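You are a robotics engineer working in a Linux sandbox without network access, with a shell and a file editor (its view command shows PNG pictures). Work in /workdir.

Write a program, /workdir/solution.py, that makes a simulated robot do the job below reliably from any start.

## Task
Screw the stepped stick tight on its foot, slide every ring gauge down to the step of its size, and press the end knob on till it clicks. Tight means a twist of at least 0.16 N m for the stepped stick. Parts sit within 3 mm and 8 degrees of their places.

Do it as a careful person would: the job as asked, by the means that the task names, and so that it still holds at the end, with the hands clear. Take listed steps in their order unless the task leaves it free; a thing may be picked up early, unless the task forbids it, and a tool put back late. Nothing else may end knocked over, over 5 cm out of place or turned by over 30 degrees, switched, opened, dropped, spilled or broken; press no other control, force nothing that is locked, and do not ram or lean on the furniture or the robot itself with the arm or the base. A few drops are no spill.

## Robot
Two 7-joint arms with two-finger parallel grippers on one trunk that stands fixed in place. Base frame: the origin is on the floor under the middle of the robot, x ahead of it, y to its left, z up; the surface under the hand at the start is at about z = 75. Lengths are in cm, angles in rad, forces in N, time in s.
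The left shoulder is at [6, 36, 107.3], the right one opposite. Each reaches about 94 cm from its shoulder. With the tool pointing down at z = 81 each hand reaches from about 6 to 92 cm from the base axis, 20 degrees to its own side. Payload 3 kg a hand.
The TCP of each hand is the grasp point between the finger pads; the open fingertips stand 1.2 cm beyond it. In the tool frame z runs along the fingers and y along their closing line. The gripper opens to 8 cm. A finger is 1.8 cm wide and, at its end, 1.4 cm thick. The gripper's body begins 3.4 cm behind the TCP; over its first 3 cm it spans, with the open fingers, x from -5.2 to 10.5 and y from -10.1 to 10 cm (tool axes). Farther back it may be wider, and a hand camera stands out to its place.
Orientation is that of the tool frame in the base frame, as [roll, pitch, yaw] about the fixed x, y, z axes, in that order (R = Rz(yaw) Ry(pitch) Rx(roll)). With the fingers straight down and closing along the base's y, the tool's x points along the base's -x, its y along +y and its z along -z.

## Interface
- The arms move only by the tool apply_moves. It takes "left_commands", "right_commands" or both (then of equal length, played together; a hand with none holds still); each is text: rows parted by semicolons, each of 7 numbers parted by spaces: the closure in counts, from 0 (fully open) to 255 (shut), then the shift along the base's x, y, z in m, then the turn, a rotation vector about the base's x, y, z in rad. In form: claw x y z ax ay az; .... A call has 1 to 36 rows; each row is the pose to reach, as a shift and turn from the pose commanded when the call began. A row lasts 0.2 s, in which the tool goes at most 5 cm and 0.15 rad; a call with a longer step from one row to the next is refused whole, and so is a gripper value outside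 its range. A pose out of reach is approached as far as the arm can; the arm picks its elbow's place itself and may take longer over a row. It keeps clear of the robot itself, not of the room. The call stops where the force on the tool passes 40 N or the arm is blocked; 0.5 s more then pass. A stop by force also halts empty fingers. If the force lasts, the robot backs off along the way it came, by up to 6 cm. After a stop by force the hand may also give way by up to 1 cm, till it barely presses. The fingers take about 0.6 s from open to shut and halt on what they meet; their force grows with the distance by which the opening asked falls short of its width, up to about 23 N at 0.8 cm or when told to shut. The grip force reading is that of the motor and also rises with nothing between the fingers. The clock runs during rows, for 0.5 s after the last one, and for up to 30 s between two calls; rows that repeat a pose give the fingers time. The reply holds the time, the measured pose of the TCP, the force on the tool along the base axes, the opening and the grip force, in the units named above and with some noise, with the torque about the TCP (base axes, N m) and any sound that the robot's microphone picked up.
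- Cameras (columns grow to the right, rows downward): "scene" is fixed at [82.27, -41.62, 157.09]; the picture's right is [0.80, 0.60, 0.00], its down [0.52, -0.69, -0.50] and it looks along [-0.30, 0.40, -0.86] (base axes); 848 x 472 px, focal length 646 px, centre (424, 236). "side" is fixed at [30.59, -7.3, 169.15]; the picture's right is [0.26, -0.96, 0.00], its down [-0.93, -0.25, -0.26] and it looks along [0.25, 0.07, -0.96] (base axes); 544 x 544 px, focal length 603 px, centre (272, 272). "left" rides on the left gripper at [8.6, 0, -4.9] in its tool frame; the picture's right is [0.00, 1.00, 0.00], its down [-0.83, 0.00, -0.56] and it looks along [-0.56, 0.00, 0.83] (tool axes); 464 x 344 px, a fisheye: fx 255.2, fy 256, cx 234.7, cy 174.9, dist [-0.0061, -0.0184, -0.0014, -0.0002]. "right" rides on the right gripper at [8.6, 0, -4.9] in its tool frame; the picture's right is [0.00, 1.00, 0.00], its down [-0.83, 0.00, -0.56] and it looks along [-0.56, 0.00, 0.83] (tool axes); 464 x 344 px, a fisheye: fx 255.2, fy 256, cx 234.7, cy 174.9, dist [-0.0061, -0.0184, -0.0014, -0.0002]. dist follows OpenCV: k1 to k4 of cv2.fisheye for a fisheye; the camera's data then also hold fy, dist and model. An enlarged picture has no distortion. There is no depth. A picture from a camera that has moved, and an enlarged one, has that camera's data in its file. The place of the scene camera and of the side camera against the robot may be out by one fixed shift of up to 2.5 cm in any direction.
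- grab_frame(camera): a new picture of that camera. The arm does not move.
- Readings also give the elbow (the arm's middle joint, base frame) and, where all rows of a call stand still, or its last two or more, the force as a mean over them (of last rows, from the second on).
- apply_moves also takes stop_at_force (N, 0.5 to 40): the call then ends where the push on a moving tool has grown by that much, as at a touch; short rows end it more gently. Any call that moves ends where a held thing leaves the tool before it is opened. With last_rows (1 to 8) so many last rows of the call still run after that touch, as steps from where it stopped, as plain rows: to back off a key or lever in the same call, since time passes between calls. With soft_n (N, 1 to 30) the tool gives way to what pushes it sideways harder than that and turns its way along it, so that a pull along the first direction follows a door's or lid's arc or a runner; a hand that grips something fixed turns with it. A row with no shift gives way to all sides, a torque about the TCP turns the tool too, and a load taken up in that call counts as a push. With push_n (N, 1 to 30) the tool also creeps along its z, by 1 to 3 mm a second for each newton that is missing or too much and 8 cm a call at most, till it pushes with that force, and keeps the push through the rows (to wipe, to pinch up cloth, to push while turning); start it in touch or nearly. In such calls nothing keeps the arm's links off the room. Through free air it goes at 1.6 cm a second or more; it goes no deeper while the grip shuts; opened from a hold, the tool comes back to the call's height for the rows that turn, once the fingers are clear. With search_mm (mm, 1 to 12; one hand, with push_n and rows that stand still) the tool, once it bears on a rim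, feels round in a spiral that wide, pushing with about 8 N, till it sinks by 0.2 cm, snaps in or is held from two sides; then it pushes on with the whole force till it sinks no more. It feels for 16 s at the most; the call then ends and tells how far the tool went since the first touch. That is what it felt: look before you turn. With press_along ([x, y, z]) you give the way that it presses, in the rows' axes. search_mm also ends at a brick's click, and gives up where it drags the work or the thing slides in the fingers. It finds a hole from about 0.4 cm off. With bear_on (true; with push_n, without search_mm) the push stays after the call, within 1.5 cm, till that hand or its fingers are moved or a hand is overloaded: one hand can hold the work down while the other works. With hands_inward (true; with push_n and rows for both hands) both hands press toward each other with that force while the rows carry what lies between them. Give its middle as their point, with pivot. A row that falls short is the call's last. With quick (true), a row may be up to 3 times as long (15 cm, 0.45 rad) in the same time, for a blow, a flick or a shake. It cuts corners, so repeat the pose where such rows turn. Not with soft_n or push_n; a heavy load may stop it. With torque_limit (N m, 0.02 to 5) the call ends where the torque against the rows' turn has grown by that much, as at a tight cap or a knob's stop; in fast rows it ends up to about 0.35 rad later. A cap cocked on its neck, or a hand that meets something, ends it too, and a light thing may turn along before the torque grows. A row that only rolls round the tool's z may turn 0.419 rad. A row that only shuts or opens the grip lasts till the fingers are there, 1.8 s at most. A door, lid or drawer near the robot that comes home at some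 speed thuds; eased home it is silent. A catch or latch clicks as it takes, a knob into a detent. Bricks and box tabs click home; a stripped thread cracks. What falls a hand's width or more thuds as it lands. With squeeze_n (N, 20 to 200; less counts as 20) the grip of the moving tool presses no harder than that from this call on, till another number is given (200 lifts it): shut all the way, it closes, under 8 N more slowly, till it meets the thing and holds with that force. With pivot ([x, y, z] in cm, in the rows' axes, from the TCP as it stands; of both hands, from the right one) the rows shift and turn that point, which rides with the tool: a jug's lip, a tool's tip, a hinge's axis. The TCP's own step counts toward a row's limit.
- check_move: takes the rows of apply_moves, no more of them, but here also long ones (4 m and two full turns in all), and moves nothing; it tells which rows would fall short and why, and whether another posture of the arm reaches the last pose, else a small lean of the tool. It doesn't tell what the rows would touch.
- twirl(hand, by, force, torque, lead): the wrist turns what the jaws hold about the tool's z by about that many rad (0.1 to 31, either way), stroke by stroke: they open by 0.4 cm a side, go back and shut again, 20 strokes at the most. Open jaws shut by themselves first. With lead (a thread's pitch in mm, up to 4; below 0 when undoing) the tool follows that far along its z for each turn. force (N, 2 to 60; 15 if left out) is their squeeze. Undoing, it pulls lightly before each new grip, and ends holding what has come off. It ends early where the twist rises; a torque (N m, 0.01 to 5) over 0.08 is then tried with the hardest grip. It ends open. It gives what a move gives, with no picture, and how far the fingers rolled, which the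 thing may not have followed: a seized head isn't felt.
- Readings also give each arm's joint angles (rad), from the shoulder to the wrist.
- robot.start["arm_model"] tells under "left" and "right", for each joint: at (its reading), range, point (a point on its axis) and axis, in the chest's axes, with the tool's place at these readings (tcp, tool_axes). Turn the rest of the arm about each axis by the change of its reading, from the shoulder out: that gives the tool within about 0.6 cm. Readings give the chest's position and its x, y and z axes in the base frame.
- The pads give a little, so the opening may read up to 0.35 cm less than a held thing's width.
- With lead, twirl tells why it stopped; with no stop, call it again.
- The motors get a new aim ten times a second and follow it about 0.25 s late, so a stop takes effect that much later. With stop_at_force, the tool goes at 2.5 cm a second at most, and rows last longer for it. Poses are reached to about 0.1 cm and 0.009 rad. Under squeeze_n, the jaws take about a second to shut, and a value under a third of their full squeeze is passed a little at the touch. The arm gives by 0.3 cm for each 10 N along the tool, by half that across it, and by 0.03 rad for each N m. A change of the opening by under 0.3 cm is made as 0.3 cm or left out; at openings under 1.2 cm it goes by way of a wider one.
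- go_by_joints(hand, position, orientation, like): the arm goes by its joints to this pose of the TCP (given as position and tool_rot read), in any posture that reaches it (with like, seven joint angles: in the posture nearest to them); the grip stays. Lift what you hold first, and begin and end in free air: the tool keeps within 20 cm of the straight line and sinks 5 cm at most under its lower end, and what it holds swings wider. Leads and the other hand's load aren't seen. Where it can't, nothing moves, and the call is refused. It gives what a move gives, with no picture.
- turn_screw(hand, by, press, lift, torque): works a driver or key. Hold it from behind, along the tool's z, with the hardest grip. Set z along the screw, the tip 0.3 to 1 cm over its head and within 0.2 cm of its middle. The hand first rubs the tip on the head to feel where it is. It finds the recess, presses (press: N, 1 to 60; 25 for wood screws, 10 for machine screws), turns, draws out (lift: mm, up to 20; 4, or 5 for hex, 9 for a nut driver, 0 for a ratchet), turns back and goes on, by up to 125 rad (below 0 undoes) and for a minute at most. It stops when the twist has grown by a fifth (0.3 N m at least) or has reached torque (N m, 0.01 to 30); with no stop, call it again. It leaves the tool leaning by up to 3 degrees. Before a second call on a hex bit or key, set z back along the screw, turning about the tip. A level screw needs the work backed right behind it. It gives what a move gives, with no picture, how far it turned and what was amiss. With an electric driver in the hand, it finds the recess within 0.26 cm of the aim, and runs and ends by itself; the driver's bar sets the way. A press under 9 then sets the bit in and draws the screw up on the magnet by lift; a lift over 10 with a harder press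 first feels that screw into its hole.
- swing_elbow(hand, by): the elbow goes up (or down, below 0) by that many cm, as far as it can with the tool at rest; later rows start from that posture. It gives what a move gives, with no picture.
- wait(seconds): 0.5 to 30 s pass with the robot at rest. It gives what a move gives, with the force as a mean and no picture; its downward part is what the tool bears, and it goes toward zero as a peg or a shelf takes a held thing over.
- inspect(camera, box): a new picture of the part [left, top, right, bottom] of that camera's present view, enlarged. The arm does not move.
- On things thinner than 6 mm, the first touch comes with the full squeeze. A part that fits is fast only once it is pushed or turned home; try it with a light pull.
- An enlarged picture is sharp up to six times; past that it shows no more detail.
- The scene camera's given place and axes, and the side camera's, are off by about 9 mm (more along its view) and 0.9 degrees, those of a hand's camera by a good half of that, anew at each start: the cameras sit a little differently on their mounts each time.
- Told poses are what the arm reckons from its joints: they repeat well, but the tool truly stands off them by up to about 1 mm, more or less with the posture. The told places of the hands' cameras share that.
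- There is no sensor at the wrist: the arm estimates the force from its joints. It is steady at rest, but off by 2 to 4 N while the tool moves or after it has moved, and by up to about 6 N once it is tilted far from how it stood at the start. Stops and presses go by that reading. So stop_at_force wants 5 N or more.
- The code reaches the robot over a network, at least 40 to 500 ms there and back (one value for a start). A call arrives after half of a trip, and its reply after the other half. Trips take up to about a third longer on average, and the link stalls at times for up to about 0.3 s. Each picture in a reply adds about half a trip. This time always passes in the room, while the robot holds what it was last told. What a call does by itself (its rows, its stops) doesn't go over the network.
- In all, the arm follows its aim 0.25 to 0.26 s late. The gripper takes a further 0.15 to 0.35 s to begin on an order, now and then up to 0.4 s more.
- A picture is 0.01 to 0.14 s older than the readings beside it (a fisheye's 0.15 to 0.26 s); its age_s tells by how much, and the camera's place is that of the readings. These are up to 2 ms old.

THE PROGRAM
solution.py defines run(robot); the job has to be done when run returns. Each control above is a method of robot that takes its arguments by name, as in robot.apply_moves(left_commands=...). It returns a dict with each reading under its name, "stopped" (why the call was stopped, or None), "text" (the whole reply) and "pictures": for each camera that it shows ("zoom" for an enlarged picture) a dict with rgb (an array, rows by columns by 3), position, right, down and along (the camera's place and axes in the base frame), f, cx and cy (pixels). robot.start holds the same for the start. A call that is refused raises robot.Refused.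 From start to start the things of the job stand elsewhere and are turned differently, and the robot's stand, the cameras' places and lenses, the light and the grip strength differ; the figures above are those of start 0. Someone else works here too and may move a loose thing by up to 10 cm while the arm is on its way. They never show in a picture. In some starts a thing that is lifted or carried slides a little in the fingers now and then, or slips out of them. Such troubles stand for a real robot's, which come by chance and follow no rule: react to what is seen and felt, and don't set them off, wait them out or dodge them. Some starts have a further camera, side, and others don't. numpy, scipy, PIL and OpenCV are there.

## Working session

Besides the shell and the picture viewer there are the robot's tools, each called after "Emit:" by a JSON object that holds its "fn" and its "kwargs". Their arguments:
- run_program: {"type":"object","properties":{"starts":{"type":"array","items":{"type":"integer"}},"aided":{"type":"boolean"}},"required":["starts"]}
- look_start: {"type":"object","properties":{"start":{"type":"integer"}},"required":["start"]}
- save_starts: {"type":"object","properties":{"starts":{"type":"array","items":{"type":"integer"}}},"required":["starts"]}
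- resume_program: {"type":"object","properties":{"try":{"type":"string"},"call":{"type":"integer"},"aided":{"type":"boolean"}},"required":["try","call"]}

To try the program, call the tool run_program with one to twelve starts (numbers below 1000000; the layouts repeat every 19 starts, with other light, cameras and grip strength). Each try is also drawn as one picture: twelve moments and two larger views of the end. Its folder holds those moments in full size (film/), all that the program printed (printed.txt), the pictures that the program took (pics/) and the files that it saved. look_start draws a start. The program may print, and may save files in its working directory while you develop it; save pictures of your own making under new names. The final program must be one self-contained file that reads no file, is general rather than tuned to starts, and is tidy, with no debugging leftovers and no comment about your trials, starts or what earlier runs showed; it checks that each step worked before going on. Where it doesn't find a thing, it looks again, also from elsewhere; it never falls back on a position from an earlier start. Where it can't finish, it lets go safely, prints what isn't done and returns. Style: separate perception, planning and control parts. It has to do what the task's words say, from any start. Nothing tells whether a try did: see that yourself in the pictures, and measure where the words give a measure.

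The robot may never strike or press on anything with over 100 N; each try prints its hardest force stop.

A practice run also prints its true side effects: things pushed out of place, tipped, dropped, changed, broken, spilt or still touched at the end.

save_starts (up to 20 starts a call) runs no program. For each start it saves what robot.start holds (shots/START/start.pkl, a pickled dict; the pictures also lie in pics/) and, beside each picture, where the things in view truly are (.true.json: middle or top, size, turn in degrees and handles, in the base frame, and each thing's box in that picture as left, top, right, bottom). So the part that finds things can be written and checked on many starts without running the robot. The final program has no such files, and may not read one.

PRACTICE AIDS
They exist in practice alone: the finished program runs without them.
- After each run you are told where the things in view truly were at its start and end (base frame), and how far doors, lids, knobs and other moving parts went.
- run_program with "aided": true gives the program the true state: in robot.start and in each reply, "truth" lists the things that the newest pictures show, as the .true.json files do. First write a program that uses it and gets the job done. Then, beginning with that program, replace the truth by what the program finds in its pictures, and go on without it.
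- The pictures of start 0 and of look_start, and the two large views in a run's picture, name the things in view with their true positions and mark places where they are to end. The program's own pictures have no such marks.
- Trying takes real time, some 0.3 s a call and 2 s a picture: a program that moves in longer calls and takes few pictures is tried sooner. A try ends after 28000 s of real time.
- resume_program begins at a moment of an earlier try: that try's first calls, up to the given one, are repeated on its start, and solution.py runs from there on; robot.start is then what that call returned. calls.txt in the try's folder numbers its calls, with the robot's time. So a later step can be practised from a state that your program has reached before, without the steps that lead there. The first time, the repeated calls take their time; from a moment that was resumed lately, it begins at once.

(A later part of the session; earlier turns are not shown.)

```bash
cd /workdir/dev; cat p6_relief.py p6_scene.py p7_plan.py
```

```text
# ======================================================================================================
# Perception: how high things stand on the table
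# ======================================================================================================

class Relief:
    """How high things reach above the table, cell by cell. The stand's upright parts keep their exact shape."""

    grid = Grid(5)
    WALL = 150.0

    def __init__(self, heights, stand=()):
        self.heights, self.stand, self.widened = heights, stand, {}

    def cells_of(self, points):
        cells = np.clip(np.rint(self.grid.pixel_of(points)).astype(int), 0, np.array(self.grid.shape[::-1]) - 1)
        return cells[..., 1], cells[..., 0]

    def with_parts(self, parts, stand=()):
        heights = self.heights.copy()
        for part in parts:
            points = part.frame.to_world(part.shape.surface)
            np.maximum.at(heights, self.cells_of(points), points[:, 2] - TABLE)
        return Relief(heights, stand)

    def within(self, margin):
        """For each cell the greatest height within a margin of it."""
        if margin not in self.widened:
            self.widened[margin] = cv2.dilate(self.heights, self.grid.disc(margin))
        return self.widened[margin]

    def top_under(self, points, margin, off_stand=None):
        """The z of the highest thing within a margin of each point; the stand may have a margin of its own."""
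        top = TABLE + self.within(margin)[self.cells_of(points)]
        if self.stand:
            distance = np.linalg.norm((points - self.stand[0].origin)[..., :2], axis=-1) - (off_stand or margin)
            for part in self.stand:
                near = distance < part.shape.radius
                top[near] = np.maximum(top[near], part.origin[2] + part.shape.height_at(distance[near]))
        return top

    def lowest(self, places, rotations, cloud, margin, off_stand=None):
        """For N tool poses the lowest z of the TCP at which a cloud of points (tool frame) clears everything."""
        offsets = cloud.astype(np.float32) @ np.swapaxes(rotations, -1, -2).astype(np.float32)
        points = offsets + np.asarray(places, np.float32)[..., None, :]
        return np.max(self.top_under(points, margin, off_stand) - offsets[..., 2], axis=-1)


def unseen_relief(half_width):
    """What may be there before the first look: things higher than a leaflet, between two walls."""
    beside = np.abs(Relief.grid.points()[..., 1]) > half_width
    return Relief(np.where(beside, Relief.WALL, LEAFLET_TOP + 6).astype(np.float32))


def outside_board(points, sides):
    """How far points (in a board's own frame) lie outside its outline."""
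    return np.max(np.abs(points[..., :2]) - np.array(sides) / 2, axis=-1)


def board_heights(overviews):
    """The heights of the boards, which are found as rectangles of lighter wood."""
    grid = Relief.grid
    tops = grid.points(BOARD_TOP)
    light = np.min([sample(np.where(looks_wooden(o) > 0.5, np.clip(lightness(o), 0.8, 2.0), 9).astype(np.float32),
                           o.pixel_of(tops)) for o in overviews], axis=0)
    light = np.log(np.where(light > 2.0, 1.0, light))
    around = grid.point_at(np.moveaxis(np.mgrid[-65:66, -65:66][::-1], 0, -1)) - grid.point_at([0, 0])
    heights = np.zeros(grid.shape, np.float32)
    for sides, peg_top, pegs in BOARDS:
        finds = []
        for angle in np.radians(np.arange(0, 90 if sides[0] == sides[1] else 180, 1.5)):
            outside = outside_board(around @ turn(angle * UP), sides)
            edge = -np.clip(outside / 0.15, -1, 1) * (np.abs(outside) < 0.8)
            edge = np.where(edge > 0, edge / edge[edge > 0].sum(), edge / -edge[edge < 0].sum())
            _, score, _, pixel = cv2.minMaxLoc(cv2.filter2D(light, -1, edge.astype(np.float32)))
            finds.append((Pose(grid.point_at(pixel), turn(angle * UP)), score))
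        pose, score = best_of(finds)
        if score > 0.2:
            local = pose.to_local(tops)[..., :2]
            board = outside_board(local, sides) < 0.05
            on_peg = np.linalg.norm(local[board][:, None] - pegs, axis=-1).min(axis=1) < PEG_RADIUS + 0.05
            heights[board], light[board] = np.where(on_peg, peg_top, BOARD_TOP), 0.0
    return heights


def free_of_clutter(overview, parts):
    """Where the overview shows the table, a board or one of the parts."""
    grid, known = overview.grid, np.zeros(overview.grid.shape, np.uint8)
    for part in parts:
        pixels = overview.pixel_of(part.frame.to_world(part.shape.sparse_surface))
        cv2.fillConvexPoly(known, cv2.convexHull(np.rint(pixels).astype(np.int32)), 1)
    near_table = dilated(on_table(overview), grid.disc(0.3))
    free = near_table & ((looks_wooden(overview) > 0.5) | dilated(known, grid.disc(0.6)))
    return eroded(dilated(free, grid.disc(0.5)), grid.disc(0.5))


def clutter_heights(overviews, parts):
    """How high all else may be: up to where the table was seen through the air above it.

    Small things are not much higher than wide, and what hides all the table behind it leans back like a leaflet."""
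    grid = Relief.grid
    masks = [free_of_clutter(overview, parts).astype(np.float32) for overview in overviews]
    heights = np.full(grid.shape, LEAFLET_TOP, np.float32)
    for height in (20, 15, 12, 10, 8, 7, 6, 5, 4, 3, 2, 1, 0):
        points = grid.points(height)
        for overview, mask in zip(overviews, masks):
            pixels = overview.pixel_of(points)
            inside = np.all((pixels >= 0) & (pixels < mask.shape[::-1]), axis=-1)
            heights[inside & (sample(mask, pixels) > 0.5)] = height
    bare = heights == 0
    half_width = cv2.dilate(ndimage.distance_transform_edt(~bare).astype(np.float32), grid.disc(4)) / grid.scale
    behind = np.cumsum(bare[::-1], axis=0)[::-1] == 0
    leaning_back = 0.3 + LEAFLET_SLOPE * np.cumsum(behind, axis=0) / grid.scale
    leaning_back = cv2.dilate(leaning_back.astype(np.float32), np.ones((1, 2 * grid.scale + 1)))
    heights = np.minimum(heights, np.where(behind, leaning_back, 3.2 * half_width))
    heights[np.cumsum(bare, axis=0) == 0] = 0
    heights[:, bare.sum(axis=0) < 8 * grid.scale] = Relief.WALL
    return heights

# ======================================================================================================
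# Perception: the whole scene, and checks on the stand
# ======================================================================================================

@dataclass
class Scene:
    """What is where: the foot, the fixed ground, the loose parts by shape, and the parts on the stand."""
    foot: Part
    ground: Relief
    loose: dict
    stand: list

    def place_of(self, shape):
        return Part(shape, self.foot.at(BOSS_TOP + shape.seat), UP)

    def parts(self, *without):
        return [part for part in (self.foot, *self.stand, *self.loose.values()) if part.shape not in without]

    def relief(self, *without):
        return self.ground.with_parts([part for part in self.loose.values() if part.shape not in without],
                                      [part for part in self.stand if part.shape not in without])

    def over_seat(self, shape):
        """How far over its place a part is on the stand; infinite if it is not there."""
        return min((part.origin[2] - self.place_of(shape).origin[2] for part in self.stand if part.shape is shape),
                   default=np.inf)

    def off_foot(self, part):
        """How far a part's middle is from the foot's axis."""
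        return float(np.linalg.norm((part.middle - self.foot.origin)[:2]))


CLOSE_IN = (0.6, 0.35, 0.2, 0.12, 0.08, 0.05)


def least_share(shape):
    """How well a part must fit its pictures to count as found."""
    return {STICK: 0.27, KNOB: 0.45}.get(shape, 0.33)


def overlaps(part, other):
    """Whether a part's middle lies within another part, or in its bore."""
    x, y, z = other.frame.to_local(part.middle)
    return -0.4 < z < other.shape.length + 0.4 and np.hypot(x, y) < other.shape.radius_at(z) + 0.3


def read_scene(stations, foot, stand):
    """The scene from the pictures of each station, given the foot and what is on it."""
    overviews = [Overview(views) for views, _ in stations]
    views = [view for pictures in stations for view in itertools.chain(*pictures)]
    ground = Relief(board_heights(overviews)).with_parts([foot])
    loose = {}
    for shape in LOOSE[len(stand):]:
        known = [*stand, *loose.values()]
        roughs = [rough for overview in overviews for rough in guess(overview, shape, foot)
                  if shape is not KNOB or not any(overlaps(rough, other) for other in known)]
        part, share = locate(roughs, views, ground, [foot, *known])
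        if share > least_share(shape):
            loose[shape] = part
    clutter = clutter_heights(overviews, [foot, *stand, *loose.values()])
    return Scene(foot, Relief(np.maximum(ground.heights, clutter)), loose, stand)


def rough_scene(stations):
    """The foot's rough place and a cautious relief, from cameras whose errors aren't known yet; or None."""
    overviews = [Overview(views) for views, _ in stations]
    foot = guess_foot(overviews)
    if foot is None:
        return None
    roughs = [rough for overview in overviews for shape in LOOSE for rough in guess(overview, shape, foot)[:1]]
    return Scene(foot, Relief(np.maximum(clutter_heights(overviews, [foot, *roughs]), 3.5)), {}, [])


def find_again(part, view, others):
    """A loose part fitted to a close view, and how well it fits."""
    if part.shape is STICK and part.lies:
        return settle_stick(part, [view], others)
    part, share = settle(part, [view], others, (1, 1, 0.1, 0.1, 0.1) if part.tilt else LEVEL)
    return out_of_table(part), share


def find_in_hand(part, views):
    """A held part fitted to views from that hand's camera, and how well it fits."""
    lean = 0.0 if part.shape is KNOB else 0.3
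    return best_of(fit_part(replace(part, origin=part.at(slide)), views, CLOSE_IN, (0.5, 0.5, 0.5, lean, lean))
                   for slide in (0.0, -0.4))


def axis_as_seen(top, views, others):
    """How far sideways the foot or the mounted stick shows from where it is known to be."""
    seen, share = fit_part(top, views, CLOSE_IN[2:], (0.15, 0.15, 0, 0, 0), others)
    shift = seen.origin - top.origin
    return shift if share > 0.15 and np.linalg.norm(shift) < 0.35 else np.zeros(3)


def stick_on_foot(view, scene):
    """How far over its place a side view shows the stick standing on the foot; or None."""
    place = scene.place_of(STICK)
    stick, share = best_of(fit_part(rough, [view], CLOSE_IN[1:4], (0, 0, 0.4, 0.05, 0.05))
                           for rough in (place, replace(place, origin=place.at(0.5))))
    return stick.origin[2] - place.origin[2] if share > least_share(STICK) else None


def facing(part, view, angles):
    """Level directions at these angles from the one that leads from an upright part to the camera."""
    return turn(np.outer(angles, UP)) @ unit((view.pose.p - part.origin) * (1, 1, 0))


def find_on_stick(view, shape, stick):
    """A ring or the knob fitted to a side view of the upright stick that it may be on, and how well it fits."""
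    heights = np.arange(shape.seat - 0.8, STICK.length + 1.0, 0.05)
    skin = stick.at(heights[:, None, None]) + shape.radius * facing(stick, view, np.linspace(-0.9, 0.9, 13))
    like = looks_dark(view) if shape is KNOB else has_tint_of(view, shape)
    lower_edge = np.concatenate([np.full(6, -0.5 / 6), np.full(14, 1 / 14)])
    score = np.correlate(sample(like, view.project(skin)).mean(axis=1), lower_edge)
    rough, lean = Part(shape, stick.at(heights[score.argmax() + 6]), UP), 0.1 if shape.bore else 0.0
    if score.max() < 0.3:
        return rough, 0.0
    return fit_part(rough, [view], CLOSE_IN[1:5], (0.05, 0.05, 0.4, lean, lean), [stick])


def ink_on_stick(view, stick):
    """The printed numbers on the side of the upright stick that faces the camera, unrolled."""
    heights = COLLAR + np.add.outer(STEP * np.arange(4), np.arange(0.3, STEP - 0.15, 0.03))
    radii = np.interp(heights, *STICK.profile.T)[..., None, None]
    pixels = view.project(stick.at(heights[..., None, None]) + radii * facing(stick, view, np.linspace(-1.1, 1.1, 90)))
    light = np.log(sample(lightness(view), pixels) + 0.05)
    ink = np.clip(ndimage.grey_closing(light, (1, 13, 13)) - light - 0.15, 0, 0.5) * view.inside(pixels)
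    return ndimage.gaussian_filter(ink, (0, 3, 2))


def has_turned(before, after, stick):
    """Whether the numbers on the stick have moved between two views from the same place."""
    first, second = (ink_on_stick(view, stick).ravel() for view in (before, after))
    return unit(first) @ unit(second) < 0.75

# ======================================================================================================
# Planning
# ======================================================================================================

HEADINGS = np.radians(np.arange(-180, 180, 10))
MOST_DROP = 3.5
THREADING_TILT = np.radians(38)


def stacked(poses):
    return np.array([pose.p for pose in poses]), np.array([pose.R for pose in poses])


def by_cost(cost, count):
    """The indices of the lowest finite costs, the lowest first."""
    return [k for k in np.argsort(cost)[:count] if np.isfinite(cost[k])]


def strain(arm, places, rotations):
    """A cost for N tool poses that grows toward the limits of the arm's reach, and is infinite beyond."""
    joints, reached = arm.kinematics.elbow_up(places, rotations)
    return np.where(reached, 5 * np.maximum(0.45 - arm.kinematics.slack(joints), 0), np.inf)


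def off_easy_heading(arm, headings):
    """How far headings are from the one at which the hand points away from its own shoulder."""
    return np.abs(wrap(headings + 0.35 * arm.side))


def hand_cloud(opening, load=None):
    """Points on the whole hand and on what it holds."""
    held = [load.frame.to_world(load.shape.sparse_surface)] if load else []
    return np.vstack([HAND_BODY, finger_points(opening, 0.1), *held])


def is_clear(relief, poses, cloud, margin=1.0):
    places, rotations = stacked(poses)
    return bool(np.all(relief.lowest(places, rotations, cloud, margin) + 0.2 < places[:, 2]))


def forearm_is_clear(kinematics, relief, postures):
    """For each posture whether the elbow and the forearm keep off the walls and all that is on the table."""
    joints = kinematics.forward(postures)[2]
    elbow, wrist = joints[:, 3, None], joints[:, 4, None]
    lower_half = unit(np.vstack([circle(1.0, 8), circle(1.0, 8) - UP, -UP]))
    points = np.hstack([elbow + share * (wrist - elbow) + radius * lower_half for share, radius in FOREARM])
    return np.all(relief.top_under(points, 1.6) < points[..., 2], axis=1)


def plan_legs(arm, relief, cloud, path, beyond):
    """A path in legs that keep the forearm clear, also on a further path; or None.

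    Each leg comes with the posture that the arm is to take before it, if it is to change."""
    kinematics, whole = arm.kinematics, [*path, *beyond]
    postures = kinematics.along(arm.joints, whole)
    if postures is None:
        return None
    clear = forearm_is_clear(kinematics, relief, postures)
    if clear.all():
        return [(None, path)]
    latest = min(np.argmin(clear), len(path))
    for cut in (latest, latest // 2, 0):
        before = postures[cut - 1] if cut else arm.joints
        for posture in kinematics.swivelled(before):
            sway = [Pose(p, R) for p, R in zip(*kinematics.forward(np.linspace(before, posture, 7))[:2])]
            after = kinematics.along(posture, whole[cut:]) if is_clear(relief, sway, cloud) else None
            if after is not None and forearm_is_clear(kinematics, relief, after).all():
                return [(None, path[:cut]), (posture, path[cut:])]
    return None


def routes(start, goal, relief, cloud):
    """Paths from one pose to another that rise just clear of what lies between, the best first."""
    for margin, laps in itertools.product((1.6, 0.8), (0, 1, -1)):
        places, rotations = stacked([start, *poses_between(start, goal, laps, step=1.5, step_angle=0.06)])
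        needed = ndimage.maximum_filter1d(relief.lowest(places, rotations, cloud, margin) + margin, 5)
        z = np.maximum(places[:, 2], needed)
        places[:, 2] = np.minimum(np.maximum.accumulate(z), np.maximum.accumulate(z[::-1])[::-1])
        if z.max() < TABLE + 60:
            kept = [0, *range(0, len(z) - 1, 2), -1, -1]
            corners = [start, *(Pose(places[k], rotations[k]) for k in kept), goal]
            yield [pose for a, b in zip(corners, corners[1:]) for pose in poses_between(a, b, step=3.2)]


def looking_at(arm, point, heading, tilt, distance, off_middle=0.0):
    """The tool pose at which the arm's camera sees a point from a distance."""
    axes = tool_axes(np.radians(heading), np.radians(tilt))
    camera = axes @ arm.camera.R
    return Pose(point - unit(camera[:, 2] + off_middle * camera[:, 0]) * distance - axes @ arm.camera.p, axes)


def side_views(scene, arm):
    """Poses from which the arm's camera sees the whole stand from the side."""
    poses = [looking_at(arm, scene.foot.at(9.0), arm.side * heading, tilt, 20.0)
             for tilt in (-20, -8) for heading in (100, 140, 180, 60)]
    return [pose for pose in poses if is_clear(scene.relief(), [pose], hand_cloud(8.0))]


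def calibration_views(scene, arm):
    """Poses that show the foot from near and far and from several sides."""
    poses = [looking_at(arm, scene.foot.at(1.0), arm.side * heading, *rest) for heading, *rest in
             [(0, 34, 32), (0, 34, 18), (30, 45, 20, 0.25), (90, 10, 19, -0.3), (180, 0, 20), (180, 0, 30, 0.3)]]
    return [pose for pose in poses if is_clear(scene.relief(), [pose], hand_cloud(0.0), margin=2.0)]


def held_tilt(held):
    """The tilt that the tool has when the part it holds is upright."""
    return float(np.arctan2(held.axis[0], -held.axis[2]))


def as_held(part, pose):
    """A part in the frame of the tool. A ring is the same either way up, and is taken the way that suits."""
    held = part.seen_from(pose)
    return held.flipped() if part.shape.bore and not -0.9 < held_tilt(held) <= np.pi - 0.9 else held


@dataclass(frozen=True)
class Grasp:
    arm: "Arm"
    part: Part
    pose: Pose
    opening: float
    width: float
    cost: float

    @property
    def held(self):
        return as_held(self.part, self.pose)


def grasp_poses(part, grip, relief, opening, width, margin):
    """Tool poses with the pads on a stretch of the part and the hand clear of all else, and a cost for each."""
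    closing = circle(1.0, 72 if abs(part.axis[2]) < 0.5 else 36) @ part.frame.R.T
    closing = closing[np.abs(closing[:, 2]) < 0.45]
    down = unit(closing * closing[:, 2:] - UP)
    plumb = np.stack([np.cross(closing, down), closing, down], axis=-1)
    tilts, shifts = np.array(list(itertools.product((-14, 0, 12, 24, 32, 38), (0.0, -0.35, 0.35)))).T
    rotations = (plumb[:, None] @ turn(np.outer(np.radians(tilts), [0, 1, 0]))).reshape(-1, 3, 3)
    places = (part.at(np.mean(grip)) + 0.3 * UP + shifts[:, None] * plumb[:, None, :, 0]).reshape(-1, 3)
    places[:, 2] = np.max([places[:, 2],
                           relief.lowest(places, rotations, finger_points(opening, width), margin) + 0.1,
                           relief.lowest(places, rotations, HAND_BODY, margin + 0.6) + 0.1], axis=0)
    line = part.at(np.linspace(*grip, 12)[:, None])
    overlap = on_pads((line - places[:, None]) @ rotations).mean(axis=1)
    cost = 4 * (1 - overlap) + np.tile(np.abs(shifts), len(plumb)) + 2 * np.abs(rotations[:, 2, 1])
    good = overlap > (0.9 if part.shape is STICK else 0.4)
    return places[good], rotations[good], cost[good]


def best_tilt(shape):
    """A ring is best held aslant, so that the stick passes the hand."""
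    return THREADING_TILT if shape.bore else 0.0


def plan_grasps(scene, arms, part, tilt=0.0, grip=None, shunned=()):
    """Ways to take a part from above, the best first. Those like the shunned ones come late."""
    grip, relief, grasps = grip or part.shape.grip, scene.relief(part.shape), []
    width = 2 * part.shape.radius_at(np.mean(grip))
    for play, margin, risk in ((1.2, 0.4, 0.0), (0.7, 0.2, 1.0), (0.7, 0.0, 2.5)):
        places, rotations, cost = grasp_poses(part, grip, relief, width + play, width, margin)
        if not len(cost):
            continue
        poses = [Pose(p, R) for p, R in zip(places, rotations)]
        tilts = (np.arcsin(rotations[:, 2, 0]) if part.shape is STICK
                 else np.array([held_tilt(as_held(part, pose)) for pose in poses]))
        cost += risk + 2.5 * np.abs(tilts - tilt)
        for failed in shunned:
            if failed.part.shape is part.shape:
                cost += 2.0 * np.abs(rotations[:, :, 1] @ failed.pose.R[:, 1]) ** 8
        for arm in arms:
            far_side = np.maximum(-arm.side * part.middle[1] / 15 + 0.5, 0)
            total = (cost + far_side + 0.2 * off_easy_heading(arm, np.arctan2(rotations[:, 1, 0], rotations[:, 0, 0]))
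                     + np.maximum(strain(arm, places, rotations), strain(arm, places + 8 * UP, rotations)))
            grasps += [Grasp(arm, part, poses[k], width + play, width, total[k]) for k in by_cost(total, 25)]
    return sorted(grasps, key=lambda grasp: grasp.cost)


def upright_axes(held, headings):
    """The tool's axes at these headings that hold a part upright."""
    axes = tool_axes(0.0, held_tilt(held))
    return turn(np.multiply.outer(headings, UP)) @ turn_onto(axes @ held.axis, UP) @ axes


def seating(scene, held, opening, headings):
    """Tool poses at these headings that hold a part in its place, and how far over each the hand must stop."""
    rotations = upright_axes(held, headings)
    places = scene.place_of(held.shape).origin - rotations @ held.origin
    relief, width = scene.relief(held.shape), 2 * held.shape.radius_at(np.mean(held.shape.grip))
    lowest = np.maximum(relief.lowest(places, rotations, HAND_BODY, 1.6, off_stand=0.2) + 0.3,
                        relief.lowest(places, rotations, finger_points(opening, width), 0.4, off_stand=0.1) + 0.1)
    return places, rotations, np.maximum(lowest - places[:, 2], 0)


def can_be_seated(scene, grasp):
    """Whether a ring or the knob can go to its place just as it is grasped."""
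    held = grasp.held
    if held.shape is KNOB:
        return grasp.part.tilt < 0.1
    return seating(scene, held, grasp.opening, np.zeros(1))[2][0] < MOST_DROP


def entry_height(scene, shape):
    """How far over its place a part meets the stud or the stick's tip."""
    return STUD_TOP - BOSS_TOP if shape is STICK else STICK.length - shape.seat


def plan_hovering(scene, arm, held, opening, gap):
    """Poses that hold a part in line with the stand, a gap over the stud or the tip, the best first."""
    places, rotations, drops = seating(scene, held, opening, HEADINGS)
    above = places + (entry_height(scene, held.shape) + gap) * UP
    cost = (drops + 0.5 * off_easy_heading(arm, HEADINGS)
            + np.maximum(strain(arm, places, rotations), strain(arm, above, rotations)))
    return [Pose(above[k], rotations[k]) for k in by_cost(cost, 8) if drops[k] < MOST_DROP + 2]


def threading_hold(ring):
    """How a ring sits in the hand that threads it."""
    return Part(ring, np.zeros(3), UP).seen_from(Pose((RING_HEIGHT / 2 + 0.3) * UP, tool_axes(0.0, THREADING_TILT)))


def plan_lowering(scene, pose, held, opening):
    """How far over its place a held part is, and the lowest that the hand can bring it at this heading."""
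    heading = np.arctan2(pose.R[1, 0], pose.R[0, 0])
    over = pose.to_world(held.origin)[2] - scene.place_of(held.shape).origin[2]
    return over, seating(scene, held, opening, np.array([heading]))[2][0]


def erecting_path(grasp):
    """The way from a grasp of the lying stick's top step to the stick standing on its collar."""
    stick, start = grasp.part, grasp.pose
    hinge = unit(np.cross(stick.axis, UP))
    rim = stick.origin - STICK.radius * np.cross(hinge, stick.axis)
    grip = stick.at(np.mean(STICK.grip))
    lean = turn_vector(turn_onto(start.R[:, 2], -UP))
    path = []
    for share in np.linspace(0, 1, 25)[1:]:
        righted = turn(share * lean)
        place = rim + turn(share * stick.tilt * hinge) @ (grip - rim) + righted @ (start.p - grip)
        path.append(Pose(place, righted @ start.R))
    return path


def can_be_erected(scene, grasp):
    """Whether the stick stands already, or can swing upright between the pads with the hand clear all the way."""
    if not grasp.part.lies:
        return True
    return abs(grasp.pose.R[2, 1]) < 0.05 and is_clear(scene.relief(STICK), erecting_path(grasp)[2:], HAND_BODY)


def free_spots(scene, part):
    """Places on the bare table with room for the hand all around, the nearest to a part first."""
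    grid, relief = Relief.grid, scene.relief(part.shape)
    room = ndimage.distance_transform_edt(relief.heights == 0)[::5, ::5] / grid.scale - part.shape.length / 2
    spots = grid.points()[::5, ::5]
    off_foot = np.linalg.norm((spots - scene.foot.origin)[..., :2], axis=-1)
    allowed = ((spots[..., 0] > 40) & (spots[..., 0] < scene.foot.origin[0] + 3) & (np.abs(spots[..., 1]) < 36)
               & (off_foot > 13 + part.shape.length / 2) & (room > 2.0))
    cost = np.linalg.norm(spots - part.middle, axis=-1) + 12 * np.maximum(4.5 - room, 0)
    return [spots[row, column] for column, row in peaks(np.where(allowed, -cost, -999), -998, 5, 4)]


def at_rest(part):
    """How a part comes to lie when it is let go just over the bare table."""
    if part.shape is STICK and part.lies:
        return lying_stick(part, *STICK_RESTS[0])
    return Part(part.shape, np.append(part.middle[:2], TABLE), UP)


def plan_setting_down(scene, arm, held, opening):
    """Poses that lay a held part on a free spot: the stick as it is, the others as flat as the hand can."""
    now, relief = arm.pose, scene.relief(held.shape)
    heading = now.swing_and_twist()[1]
    if held.shape is STICK:
        rotations = turn(np.outer(HEADINGS - heading, UP)) @ now.R
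    else:
        rotations = tool_axes(HEADINGS, np.clip(held_tilt(held), -0.25, THREADING_TILT + 0.05))
    plans = []
    for spot in free_spots(scene, held.carried_by(now)):
        places = spot - rotations @ held.middle
        places[:, 2] = relief.lowest(places, rotations, hand_cloud(opening, held), 0.6) + 0.05
        cost = (10 * (places[:, 2] - places[:, 2].min()) + 0.3 * np.abs(wrap(HEADINGS - heading))
                + strain(arm, places, rotations))
        plans += [Pose(places[k], rotations[k]) for k in by_cost(cost, 3) if places[k, 2] < places[:, 2].min() + 0.3]
    return plans


COLLAR_OPENING = 5.0


def on_collar(foot, heading):
    """The tool pose that takes the collar with the pads' corners, leaned so that the camera passes the stick."""
    axes = turn(np.radians(8) * level(heading)) @ tool_axes(heading, np.radians(40))
    to_corner = axes @ [-np.sin(np.radians(40)), 0.0, np.cos(np.radians(40))]
    return Pose(foot.at(BOSS_TOP + 1.4) - 0.65 * to_corner - 0.25 * level(heading), axes)


def plan_tightening(scene, arms):
    """Strokes that turn the collar clockwise, each as an arm and its poses, the best first."""
    poses = [on_collar(scene.foot, heading) for heading in HEADINGS]
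    places, rotations = stacked(poses)
    relief = scene.relief(STICK)
    blocked = places[:, 2] < np.maximum(relief.lowest(places, rotations, HAND_BODY, 0.8) + 0.1,
                                        relief.lowest(places, rotations, finger_points(COLLAR_OPENING), 0.2) + 0.1)
    plans = []
    for arm in arms:
        cost = np.where(blocked, np.inf, strain(arm, places, rotations) + 0.3 * off_easy_heading(arm, HEADINGS))
        for count, shortness in ((6, 0.0), (4, 1.5)):
            worst = np.max([np.roll(cost, back) for back in range(count)], axis=0) + shortness
            plans += [(worst[k], arm, [on_collar(scene.foot, HEADINGS[k] - np.radians(5 * n))
                                       for n in range(2 * count - 1)]) for k in by_cost(worst, 3)]
    return [plan[1:] for plan in sorted(plans, key=lambda plan: plan[0])]
```

```bash
cd /workdir/dev; cat p8_arm.py p9_job.py
```

```text
# ======================================================================================================
# Control
# ======================================================================================================

class Setback(Exception):
    """A step did not come out as planned."""


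class Arm:
    """One arm with its gripper and camera. Its poses are in the frame that both arms share."""

    FULL_OPENING = 8.0
    MOST_ROWS = 36
    SMALLEST_BOX = 78

    def __init__(self, robot, hand):
        start = robot.start
        self.robot, self.hand, self.readings = robot, hand, start
        self.side = 1 if hand == "left" else -1
        self.parking = Pose(np.array([42.0, 36.0 * self.side, 118.0]), tool_axes(np.pi, 0.0))
        self.mount = Mount()
        self.kinematics = Kinematics(start["arm_model"][hand], start["chest position"], start["chest axes"])
        self.lens = start["pictures"][hand]
        camera = camera_pose(self.lens)
        self.camera = Pose(self.pose.to_local(camera.p), self.pose.R.T @ camera.R)
        self.opening, self.load = self.FULL_OPENING, None
        self.shut = self.parked = self.heard_click = False

    def reading(self, name):
        return np.array(self.readings[f"{self.hand}_{name}"], float)

    @property
    def pose(self):
        axes = Rotation.from_euler("xyz", self.reading("tool_rot")).as_matrix()
        return Pose(self.reading("position") + self.mount.offset, axes)

    @property
    def joints(self):
        return self.reading("joint angles")

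    @property
    def width(self):
        return float(self.reading("width"))

    def call(self, control, **arguments):
        try:
            reply = getattr(self.robot, control)(**arguments)
        except self.robot.Refused as refusal:
            raise Setback(f"{control} was refused: {refusal}") from None
        self.heard_click |= any(line.startswith("heard") and ("snap" in line or "click" in line)
                                for line in reply["text"].splitlines())
        return reply

    def rows(self, path):
        """The rows for a path, as the argument of a move."""
        now, closure = self.pose, 255 if self.shut else round(255 * (1 - self.opening / self.FULL_OPENING))
        rows, last = [], np.zeros(3)
        for pose in path:
            short = turn_vector(pose.R @ now.R.T)
            last = min(short, short - 2 * np.pi * unit(short), key=lambda vector: np.linalg.norm(vector - last))
            rows.append([*(pose.p - now.p) / 100, *last])
        return {f"{self.hand}_commands": ";".join(f"{closure} " + " ".join(f"{v:.5f}" for v in row) for row in rows)}

    def can_follow(self, path):
        """Whether the robot itself finds that the arm reaches the poses of a path."""
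        stride = -(-len(path) // self.MOST_ROWS)
        return "fall short" not in self.call("check_move", **self.rows(path[::-1][::stride][::-1]))["text"]

    def follow(self, path, touch=None):
        """Go along a path. With a touch (N), stop at such a push; tells whether that happened."""
        options = {"stop_at_force": touch} if touch else {}
        path, self.parked = list(path), False
        while path:
            now = self.pose
            leg = list(itertools.takewhile(lambda pose: np.linalg.norm(turn_vector(pose.R @ now.R.T)) < 2.8,
                                           path[:self.MOST_ROWS - 1]))
            path = path[len(leg):]
            self.readings = self.call("apply_moves", **self.rows(leg + leg[-1:]), **options)
            stopped = self.readings["stopped"]
            if stopped and touch and "as much as was asked" in stopped:
                return True
            if stopped:
                raise Setback(f"the {self.hand} arm was stopped: {stopped}")
            if np.linalg.norm(self.pose.p - leg[-1].p) > 1.2:
                raise Setback(f"the {self.hand} arm fell short")
        return False

    def go_straight(self, goal, step=3.0, touch=None):
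        return self.follow(poses_between(self.pose, goal, step=step), touch)

    def rise(self, height, step=3.0, touch=None):
        """Go straight up, or down if the height is below zero."""
        return self.go_straight(self.pose.shifted(height * UP), step, touch)

    def set_fingers(self, shut):
        self.shut = shut
        self.readings = self.call("apply_moves", **self.rows([self.pose] * 3))

    def open(self, opening=None):
        """Let go, and open as wide as asked or as the fingers were before they shut."""
        self.opening, self.load = opening or self.opening, None
        self.set_fingers(shut=False)

    def grip(self, width):
        """Shut the fingers on something that should be this wide."""
        self.set_fingers(shut=True)
        if not -0.4 < self.width - width < 0.3:
            raise Setback(f"the fingers shut to {self.width:.1f} cm instead of {width:.1f} cm")

    def take_posture(self, joints):
        """Change to another posture with the tool at the same pose."""
        self.readings = self.call("go_by_joints", hand=self.hand, position=self.reading("position").tolist(),
                                  orientation=self.reading("tool_rot").tolist(), like=joints.tolist())

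    def rest(self):
        self.readings = self.call("wait", seconds=0.5)

    def twirl(self, angle):
        self.readings = self.call("twirl", hand=self.hand, by=angle, force=20, torque=0.22, lead=THREAD_PITCH_MM)

    def picture_of(self, point, radius):
        """An enlarged picture of a ball of this radius about a point."""
        pose, lens = self.pose.shifted(-self.mount.offset), self.lens
        local = self.mount.correct(Pose(pose.to_world(self.camera.p), pose.R @ self.camera.R)).to_local(point)
        size = np.array(lens["rgb"].shape[1::-1])
        half = np.clip(lens["f"] * np.arctan2(radius, np.linalg.norm(local)), self.SMALLEST_BOX / 2, size.min() / 2)
        centre = (lens["cx"], lens["cy"]) + lens["f"] * angle_between(local, UP) * unit(local[:2])
        centre = np.clip(centre, half, size - half)
        box = np.clip(np.round([centre - half, centre + half]), 0, size).astype(int).ravel().tolist()
        zoom = self.call("inspect", camera=self.hand, box=box)["pictures"]["zoom"]
        return View(zoom["rgb"], camera_pose(zoom), zoom["f"], (zoom["cx"], zoom["cy"]), self.mount)

# ======================================================================================================
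# The job
# ======================================================================================================

STATIONS = [(58, 19, 115), (52, 8, 113), (64, 27, 116)]
NUDGES = [(0, 0, 0), (0, 0, 0), (0.14, 0, 0), (-0.14, 0, 0), (0, 0.14, 0), (0, -0.14, 0)]
SEATED = 0.25
MOST_SETBACKS_IN_A_ROW, MOST_STEPS = 8, 90


class Job:
    """The state of the work, and its steps. A step may end early, when it has only made room for itself."""

    def __init__(self, robot):
        self.arms = [Arm(robot, "left"), Arm(robot, "right")]
        self.scene, self.shunned, self.cleared = None, [], set()
        self.calibrated = self.up_to_date = self.tight = self.clicked = False
        self.setbacks = 0

    # ---- Moving about --------------------------------------------------------------------------------

    def reach(self, arm, goal, beyond=()):
        """Take an arm to a pose over all that is in the way, if it can go there and on along a further path."""
        relief = self.scene.relief() if self.scene else unseen_relief(max(53.5, abs(arm.pose.p[1]) + 13))
        cloud = hand_cloud(round(arm.width, 1), arm.load)
        for path in routes(arm.pose, goal, relief, cloud):
            legs = plan_legs(arm, relief, cloud, path, beyond)
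            if not legs:
                continue
            if goal is not arm.parking:
                for other in self.arms:
                    if other is not arm:
                        self.park(other)
            if arm.can_follow([*path, *beyond]):
                for posture, leg in legs:
                    if posture is not None:
                        arm.take_posture(posture)
                    arm.follow(leg)
                return True
        return False

    def go(self, arm, goals, then_down=0.0):
        """Take an arm to the first of these poses that it can reach and go down from."""
        if not any(self.reach(arm, goal, poses_between(goal, goal.shifted(-then_down * UP))) for goal in goals):
            raise Setback(f"the {arm.hand} arm finds no way")

    def park(self, arm):
        if not arm.parked:
            self.go(arm, [arm.parking])
            arm.take_posture(arm.kinematics.elbow_up(*stacked([arm.parking]))[0][0])
            arm.parked = True

    def working_first(self):
        return sorted(self.arms, key=lambda arm: arm.parked)

    # ---- Looking -------------------------------------------------------------------------------------

    def photograph(self, arm):
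        """Pictures from a station above the table: those that cover it, and close-ups of all that may be a part."""
        x, y, z = STATIONS[max(self.setbacks - 1, 0) % len(STATIONS)]
        below = np.array([x, arm.side * y, TABLE])
        self.go(arm, [Pose(below + (z - TABLE) * UP, tool_axes(0.0, np.radians(24)))])
        arm.set_fingers(shut=True)
        wide = arm.picture_of(below, 50)
        arm.mount.cast = colour_cast(wide)
        covering = [wide, *(arm.picture_of(below + (ahead, left, 0), 15) for ahead in (-10, 19) for left in (-14, 14))]
        overview = Overview(covering)
        foot = self.scene.foot if self.calibrated else guess_foot([overview])
        sought = LOOSE[len(self.scene.stand):] if self.calibrated else LOOSE
        roughs = [rough for shape in sought for rough in guess(overview, shape, foot)] if foot else []
        close_ups = [arm.picture_of(rough.middle, rough.shape.length / 2 + 2.5) for rough in roughs]
        arm.open()
        return covering, close_ups

    def calibrate(self):
        """Find the errors of both hands' cameras and the foot's exact place, from views of the foot."""
        places = {}
        for arm in self.working_first():
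            views = []
            for pose in calibration_views(self.scene, arm):
                if self.reach(arm, pose):
                    arm.rest()
                    views.append(arm.picture_of(self.scene.foot.at(1.0), 7.0))
            foot, share = fit_part(self.scene.foot, views, (1.5, 1.0, *CLOSE_IN[:5], 0.08), LEVEL, mount=arm.mount)
            if len(views) < 3 or share < 0.4:
                raise Setback(f"the {arm.hand} camera does not show the foot well")
            self.scene.foot, places[arm] = foot, foot.origin
        self.scene.foot = Part(FOOT, np.mean(list(places.values()), axis=0), UP)
        for arm, place in places.items():
            arm.mount.offset = self.scene.foot.origin - place
        self.calibrated = True

    def survey(self):
        """Look over the whole table and find everything anew."""
        if self.calibrated:
            self.recheck_stand()
        stations = [self.photograph(arm) for arm in self.working_first()]
        if not self.calibrated:
            self.scene = rough_scene(stations)
            if not self.scene:
                raise Setback("the foot is not to be seen")
            self.calibrate()
        self.scene = read_scene(stations, self.scene.foot, self.scene.stand)
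        self.up_to_date = True

    def view_stand(self):
        """A picture of the stand from the side; after each setback from another side."""
        arm = self.working_first()[0]
        poses = side_views(self.scene, arm)
        self.go(arm, poses[self.setbacks:] + poses[:self.setbacks])
        arm.open(max(arm.opening, 4.0))
        return arm.picture_of(self.scene.foot.at(9.0), 7.5)

    def look_on_stick(self, shape):
        """See whether a ring or the knob is on the stick, and how high."""
        scene = self.scene
        part, share = find_on_stick(self.view_stand(), shape, scene.stand[0])
        scene.stand = [other for other in scene.stand if other.shape is not shape]
        if share > 0.25:
            scene.stand.append(replace(scene.place_of(shape), origin=scene.foot.at(part.origin[2] - TABLE)))
        return share > 0.25

    def recheck_stand(self):
        """After a setback the stick may have fallen off the stud, or a part may have dropped onto the stick."""
        scene = self.scene
        if self.tight:
            self.look_on_stick(next((ring for ring in RINGS if scene.over_seat(ring) > SEATED), KNOB))
            return
        scene.stand = [scene.place_of(STICK)]
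        if stick_on_foot(self.view_stand(), scene) is None:
            scene.stand = []

    def look_again(self, arm, part):
        """A close look at a loose part, which may have been moved."""
        view = arm.picture_of(part.middle, part.shape.length / 2 + 1.6)
        seen, share = find_again(part, view, self.scene.parts(part.shape))
        if share < least_share(part.shape):
            raise Setback(f"the {part.shape.name} is not where it was")
        self.scene.loose[part.shape] = seen
        return seen

    # ---- Taking and setting down ---------------------------------------------------------------------

    def loose(self, shape):
        if shape not in self.scene.loose:
            raise Setback(f"the {shape.name} is not to be seen")
        return self.scene.loose[shape]

    def grasps(self, part, **wishes):
        return plan_grasps(self.scene, self.arms, part, shunned=self.shunned, **wishes)[:16]

    def take(self, grasps):
        """Take a part by the first grasp in reach. Gives that grasp, or None if a close look calls for a new plan."""
        for grasp in grasps:
            above = grasp.pose.shifted((3.5 + 0.6 * grasp.part.shape.length) * UP)
            if self.reach(grasp.arm, above, poses_between(above, grasp.pose)):
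                break
        else:
            self.shunned += grasps[:1]
            raise Setback("no grasp is in reach")
        arm = grasp.arm
        arm.open(grasp.opening)
        part = self.look_again(arm, grasp.part)
        shift = (part.frame.to_world(grasp.part.frame.to_local(grasp.pose.p)) - grasp.pose.p
                 if part.shape is STICK and part.lies else part.middle - grasp.part.middle) * (1, 1, 0)
        if np.linalg.norm(shift) > 0.35:
            return None
        grasp = replace(grasp, part=part, pose=grasp.pose.shifted(shift))
        self.shunned.append(grasp)
        arm.go_straight(grasp.pose.shifted(2.0 * UP), step=1.5)
        if arm.go_straight(grasp.pose, step=0.3, touch=6) and arm.pose.p[2] > grasp.pose.p[2] + 0.3:
            raise Setback(f"the hand met something on its way to the {part.shape.name}")
        arm.grip(grasp.width)
        self.shunned.pop()
        arm.load = as_held(self.scene.loose.pop(part.shape), arm.pose)
        return replace(grasp, pose=arm.pose)

    def set_down(self, arm):
        """Lay what an arm holds on a free spot."""
        poses = plan_setting_down(self.scene, arm, arm.load, arm.opening)
        self.go(arm, [pose.shifted(2.0 * UP) for pose in poses], then_down=2.0)
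        arm.rise(-2.0, step=0.3, touch=6)
        part = at_rest(arm.load.carried_by(arm.pose))
        arm.open()
        arm.rise(3.5 + 0.6 * part.shape.length, step=1.5)
        self.look_again(arm, part)

    def put_aside(self, part):
        """Move a part to a free spot; if it is hemmed in, the nearest neighbour that isn't."""
        def distance(other):
            points = other.frame.to_world(other.shape.sparse_surface)
            return 0.0 if other is part else np.linalg.norm(points - part.middle, axis=1).min()

        for other in sorted(self.scene.loose.values(), key=distance):
            grip = STICK_BALANCE if other.shape is STICK and other.lies else None
            grasps = self.grasps(other, grip=grip) if distance(other) < 10 else []
            if grasps:
                grasp = self.take(grasps)
                if grasp:
                    grasp.arm.rise(2.0, step=0.7)
                    self.set_down(grasp.arm)
                return
        raise Setback(f"the hand has no room to take the {part.shape.name}")

    def aim(self, arm, gap, nudge):
        """Bring what an arm holds in line with the stand, a gap over it, by what its camera shows of both."""
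        scene, shape = self.scene, arm.load.shape
        top = scene.stand[0] if scene.stand else scene.foot
        target = scene.place_of(shape).at(entry_height(scene, shape) + gap)
        for _ in range(4):
            arm.rest()
            held = arm.load.carried_by(arm.pose)
            views = ([arm.picture_of(held.at(8.0), 4.5), arm.picture_of(held.origin, 5.5)] if shape is STICK
                     else [arm.picture_of(held.at(-gap / 2), 3.2)])
            held, share = find_in_hand(held, views)
            if share < least_share(shape) / 2:
                raise Setback(f"the {shape.name} does not show in the hand")
            arm.load = as_held(held, arm.pose)
            seen = target + axis_as_seen(top, views, [held, *scene.stand[1:]]) + nudge
            axes = turn_onto(held.axis, UP) @ arm.pose.R
            arm.go_straight(Pose(seen - axes @ arm.load.origin, axes), step=0.5)
            if np.linalg.norm((seen - held.origin)[:2]) < 0.25 and held.tilt < (0.02 if shape is STICK else 0.1):
                return

    def insert(self, arm, within):
        """Lower what an arm holds onto the stand, till it is in its place or has gone in to within a height of it."""
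        scene, shape = self.scene, arm.load.shape
        entry = entry_height(scene, shape)
        self.go(arm, plan_hovering(scene, arm, arm.load, arm.opening, 1.8), then_down=entry + 1.8)
        for nudge in NUDGES:
            self.aim(arm, 1.2, nudge)
            over, lowest = plan_lowering(scene, arm.pose, arm.load, arm.opening)
            if shape.bore:
                arm.rise(max(lowest, 0.08) - over, step=0.4, touch=8)
            else:
                arm.rise(-over, step=0.15, touch=6)
            over = plan_lowering(scene, arm.pose, arm.load, arm.opening)[0]
            if over < within:
                return
            arm.rise(entry + 1.2 - over, step=1.0)
        raise Setback(f"the {shape.name} does not go on")

    # ---- The steps -----------------------------------------------------------------------------------

    def in_the_way(self):
        """A part that must leave the foot's side while the hand can still get there, or None."""
        scene = self.scene
        built = replace(scene, stand=[scene.place_of(STICK)], loose={})
        near = sorted((part for part in scene.loose.values() if part.shape is not STICK and scene.off_foot(part) < 14),
                      key=scene.off_foot)
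        for part in near:
            if part.shape in self.cleared:
                continue
            grasps = plan_grasps(built, self.arms, part, best_tilt(part.shape))[:8]
            if scene.off_foot(part) < 7.0 or not any(g.cost < 3.2 and can_be_seated(built, g) for g in grasps):
                return part
            self.cleared.add(part.shape)
        return near[0] if near and not plan_tightening(scene, self.arms) else None

    def mount_stick(self):
        """Stand the stick on the foot's stud."""
        scene, stick, obstacle = self.scene, self.loose(STICK), self.in_the_way()
        grasps = [] if obstacle else [grasp for grasp in self.grasps(stick) if can_be_erected(scene, grasp)]
        if not grasps:
            return self.put_aside(obstacle or stick)
        grasp = self.take(grasps)
        if not grasp:
            return
        arm = grasp.arm
        if stick.lies:
            hinge = arm.load.at(np.mean(STICK.grip))
            arm.follow(erecting_path(grasp))
            arm.load = Part(STICK, arm.pose.to_world(hinge) - np.mean(STICK.grip) * UP, UP).seen_from(arm.pose)
        arm.rise(2.0, step=0.7)
        self.insert(arm, within=0.8)
        arm.open()
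        scene.stand.append(scene.place_of(STICK))

    def screw_stick(self):
        """Spin the stick down its thread by the top step, then tighten it by the collar."""
        for attempt in range(3):
            rise = stick_on_foot(self.view_stand(), self.scene)
            if rise is None:
                raise Setback("the stick does not stand on the foot")
            if rise < 0.17:
                return self.tighten_collar()
            if attempt < 2:
                self.spin_down(rise)
        raise Setback("the stick does not go down its thread")

    def spin_down(self, rise):
        arm, grip = self.working_first()[0], self.scene.place_of(STICK).at(rise + np.mean(STICK.grip) + 0.3)
        self.go(arm, [Pose(grip + 3.5 * UP, tool_axes(heading * arm.side, 0.0)) for heading in (1.5, 0.5, 2.5)], 4.0)
        arm.open(3.0)
        arm.rise(-3.5, step=0.5, touch=6)
        for _ in range(2):
            arm.twirl(np.pi * (10 * rise / THREAD_PITCH_MM + 1.3))
        arm.open()

    def tighten_collar(self):
        """Turn the collar with the hardest grip till the fingers slip on it, which takes well over the twist asked."""
        for arm, stroke in plan_tightening(self.scene, self.arms):
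            above = stroke[0].shifted((STICK.length + 1.0) * UP)
            if self.reach(arm, above, [*poses_between(above, stroke[0]), *stroke]):
                break
        else:
            raise Setback("the collar is out of reach")
        stick = self.scene.stand[0]
        arm.open(COLLAR_OPENING)
        if arm.go_straight(stroke[0], step=0.5, touch=8) and arm.pose.p[2] > stroke[0].p[2] + 0.3:
            raise Setback("the hand met something on its way to the collar")
        before = None
        for _ in range(10):
            arm.go_straight(stroke[0])
            arm.rest()
            view = arm.picture_of(stick.at(4.0), 3.0)
            if before and not has_turned(before, view, stick):
                self.tight = True
                return
            before = view
            arm.grip(2 * STICK.radius)
            arm.follow(stroke[1:])
            arm.open()
            arm.follow(stroke[::-1])
        raise Setback("the stick goes on turning")

    def fetch(self, shape):
        """Take a ring or the knob so that it can go to its place. Gives the arm, or None if room was made instead."""
        part = self.loose(shape)
        grasps = [grasp for grasp in self.grasps(part, tilt=best_tilt(shape)) if can_be_seated(self.scene, grasp)]
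        grasp = self.take(grasps) if grasps else self.put_aside(part)
        if grasp:
            grasp.arm.rise(2.0, step=0.7)
            return grasp.arm
        return None

    def slide_on_ring(self, ring):
        if self.scene.over_seat(ring) < np.inf:
            return self.lead_down(ring)
        arm = self.fetch(ring)
        if arm:
            self.insert(arm, within=entry_height(self.scene, ring) - 0.7)
            arm.open()
            if not self.look_on_stick(ring):
                raise Setback(f"the {ring.name} is not on the stick")

    def lead_down(self, ring):
        """Take hold of a ring that hangs above its step, which squares it, and push it down."""
        scene, arm, held, opening = self.scene, self.working_first()[0], threading_hold(ring), 2 * ring.radius + 1.2
        self.go(arm, plan_hovering(scene, arm, held, opening, 1.8), then_down=entry_height(scene, ring) + 1.8)
        arm.open(opening)
        over, lowest = plan_lowering(scene, arm.pose, held, opening)
        hold = max(scene.over_seat(ring), lowest)
        arm.rise(hold - over, step=0.5, touch=8)
        arm.set_fingers(shut=True)
        arm.rise(max(lowest, 0.08) - hold, step=0.2, touch=12)
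        arm.open()
        self.look_on_stick(ring)
        if scene.over_seat(ring) > SEATED:
            raise Setback(f"the {ring.name} does not go down to its step")

    def put_on_knob(self):
        arm = self.fetch(KNOB)
        if not arm:
            return
        arm.heard_click = False
        try:
            self.insert(arm, within=0.45)
            for _ in range(4):
                if not arm.heard_click:
                    arm.rise(-0.25, step=0.13)
            arm.open()
        finally:
            self.clicked = arm.heard_click
        if not self.look_on_stick(KNOB):
            raise Setback("the knob is not on the stick")

    def press_knob(self):
        """Press on the knob's top with the shut fingers."""
        arm, top = self.working_first()[0], self.scene.place_of(KNOB).at(KNOB.length + 1.2)
        self.go(arm, [Pose(top + 2.0 * UP, tool_axes(heading * arm.side, 0.0)) for heading in (1.5, 0.0, 3.0)], 2.0)
        arm.heard_click = False
        arm.set_fingers(shut=True)
        arm.rise(-3.2, step=0.12, touch=28)
        arm.rise(4.0, step=1.0)
        self.look_on_stick(KNOB)
        self.clicked = arm.heard_click or self.scene.over_seat(KNOB) < 0.1
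        if not self.clicked:
            raise Setback("the knob does not click")

    # ---- The course of the work ----------------------------------------------------------------------

    def remaining(self):
        """What isn't done yet, in its order: the words for each step, and the step."""
        over = {shape: self.scene.over_seat(shape) if self.scene else np.inf for shape in LOOSE}
        steps = [(over[STICK] == np.inf, "standing the stepped stick on its foot", self.mount_stick),
                 (not self.tight, "screwing the stepped stick tight", self.screw_stick),
                 *((over[ring] > SEATED, f"sliding down the {ring.name}", functools.partial(self.slide_on_ring, ring))
                   for ring in RINGS),
                 (over[KNOB] == np.inf, "putting on the end knob", self.put_on_knob),
                 (not self.clicked, "pressing the end knob till it clicks", self.press_knob)]
        return [(words, step) for left, words, step in steps if left]

    def let_go(self, arm):
        """Free the hand without dropping anything, and lift it clear."""
        arm.rest()
        if arm.load and arm.width > 0.5:
            with contextlib.suppress(Setback):
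                self.set_down(arm)
        if arm.load and arm.width > 0.5:
            arm.rise(TABLE - arm.pose.p[2], step=0.5, touch=6)
        arm.open()
        arm.rise(max(TABLE + 22 - arm.pose.p[2], 0.0), step=2.0)

    def recover(self):
        self.up_to_date = False
        for arm in self.arms:
            if not arm.parked:
                with contextlib.suppress(Setback):
                    self.let_go(arm)

    def work(self):
        fewest_left = len(self.remaining())
        for _ in range(MOST_STEPS):
            if not self.remaining() or self.setbacks >= MOST_SETBACKS_IN_A_ROW:
                return
            try:
                step = self.remaining()[0][1] if self.up_to_date else self.survey
                step()
            except Setback as setback:
                print(f"Setback: {setback}.")
                self.setbacks += 1
                self.recover()
            if len(self.remaining()) < fewest_left:
                fewest_left, self.setbacks = len(self.remaining()), 0

    def finish(self):
        """Bring both hands clear and say how the work stands."""
        if self.remaining():
            self.recover()
        for arm in self.arms:
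            with contextlib.suppress(Setback):
                self.park(arm)
        left = ", ".join(words for words, _ in self.remaining())
        print(f"Not done: {left}." if left else "Done: the stick is tight, and the rings and the knob are on.")


def run(robot):
    job = Job(robot)
    try:
        job.work()
    finally:
        job.finish()
```

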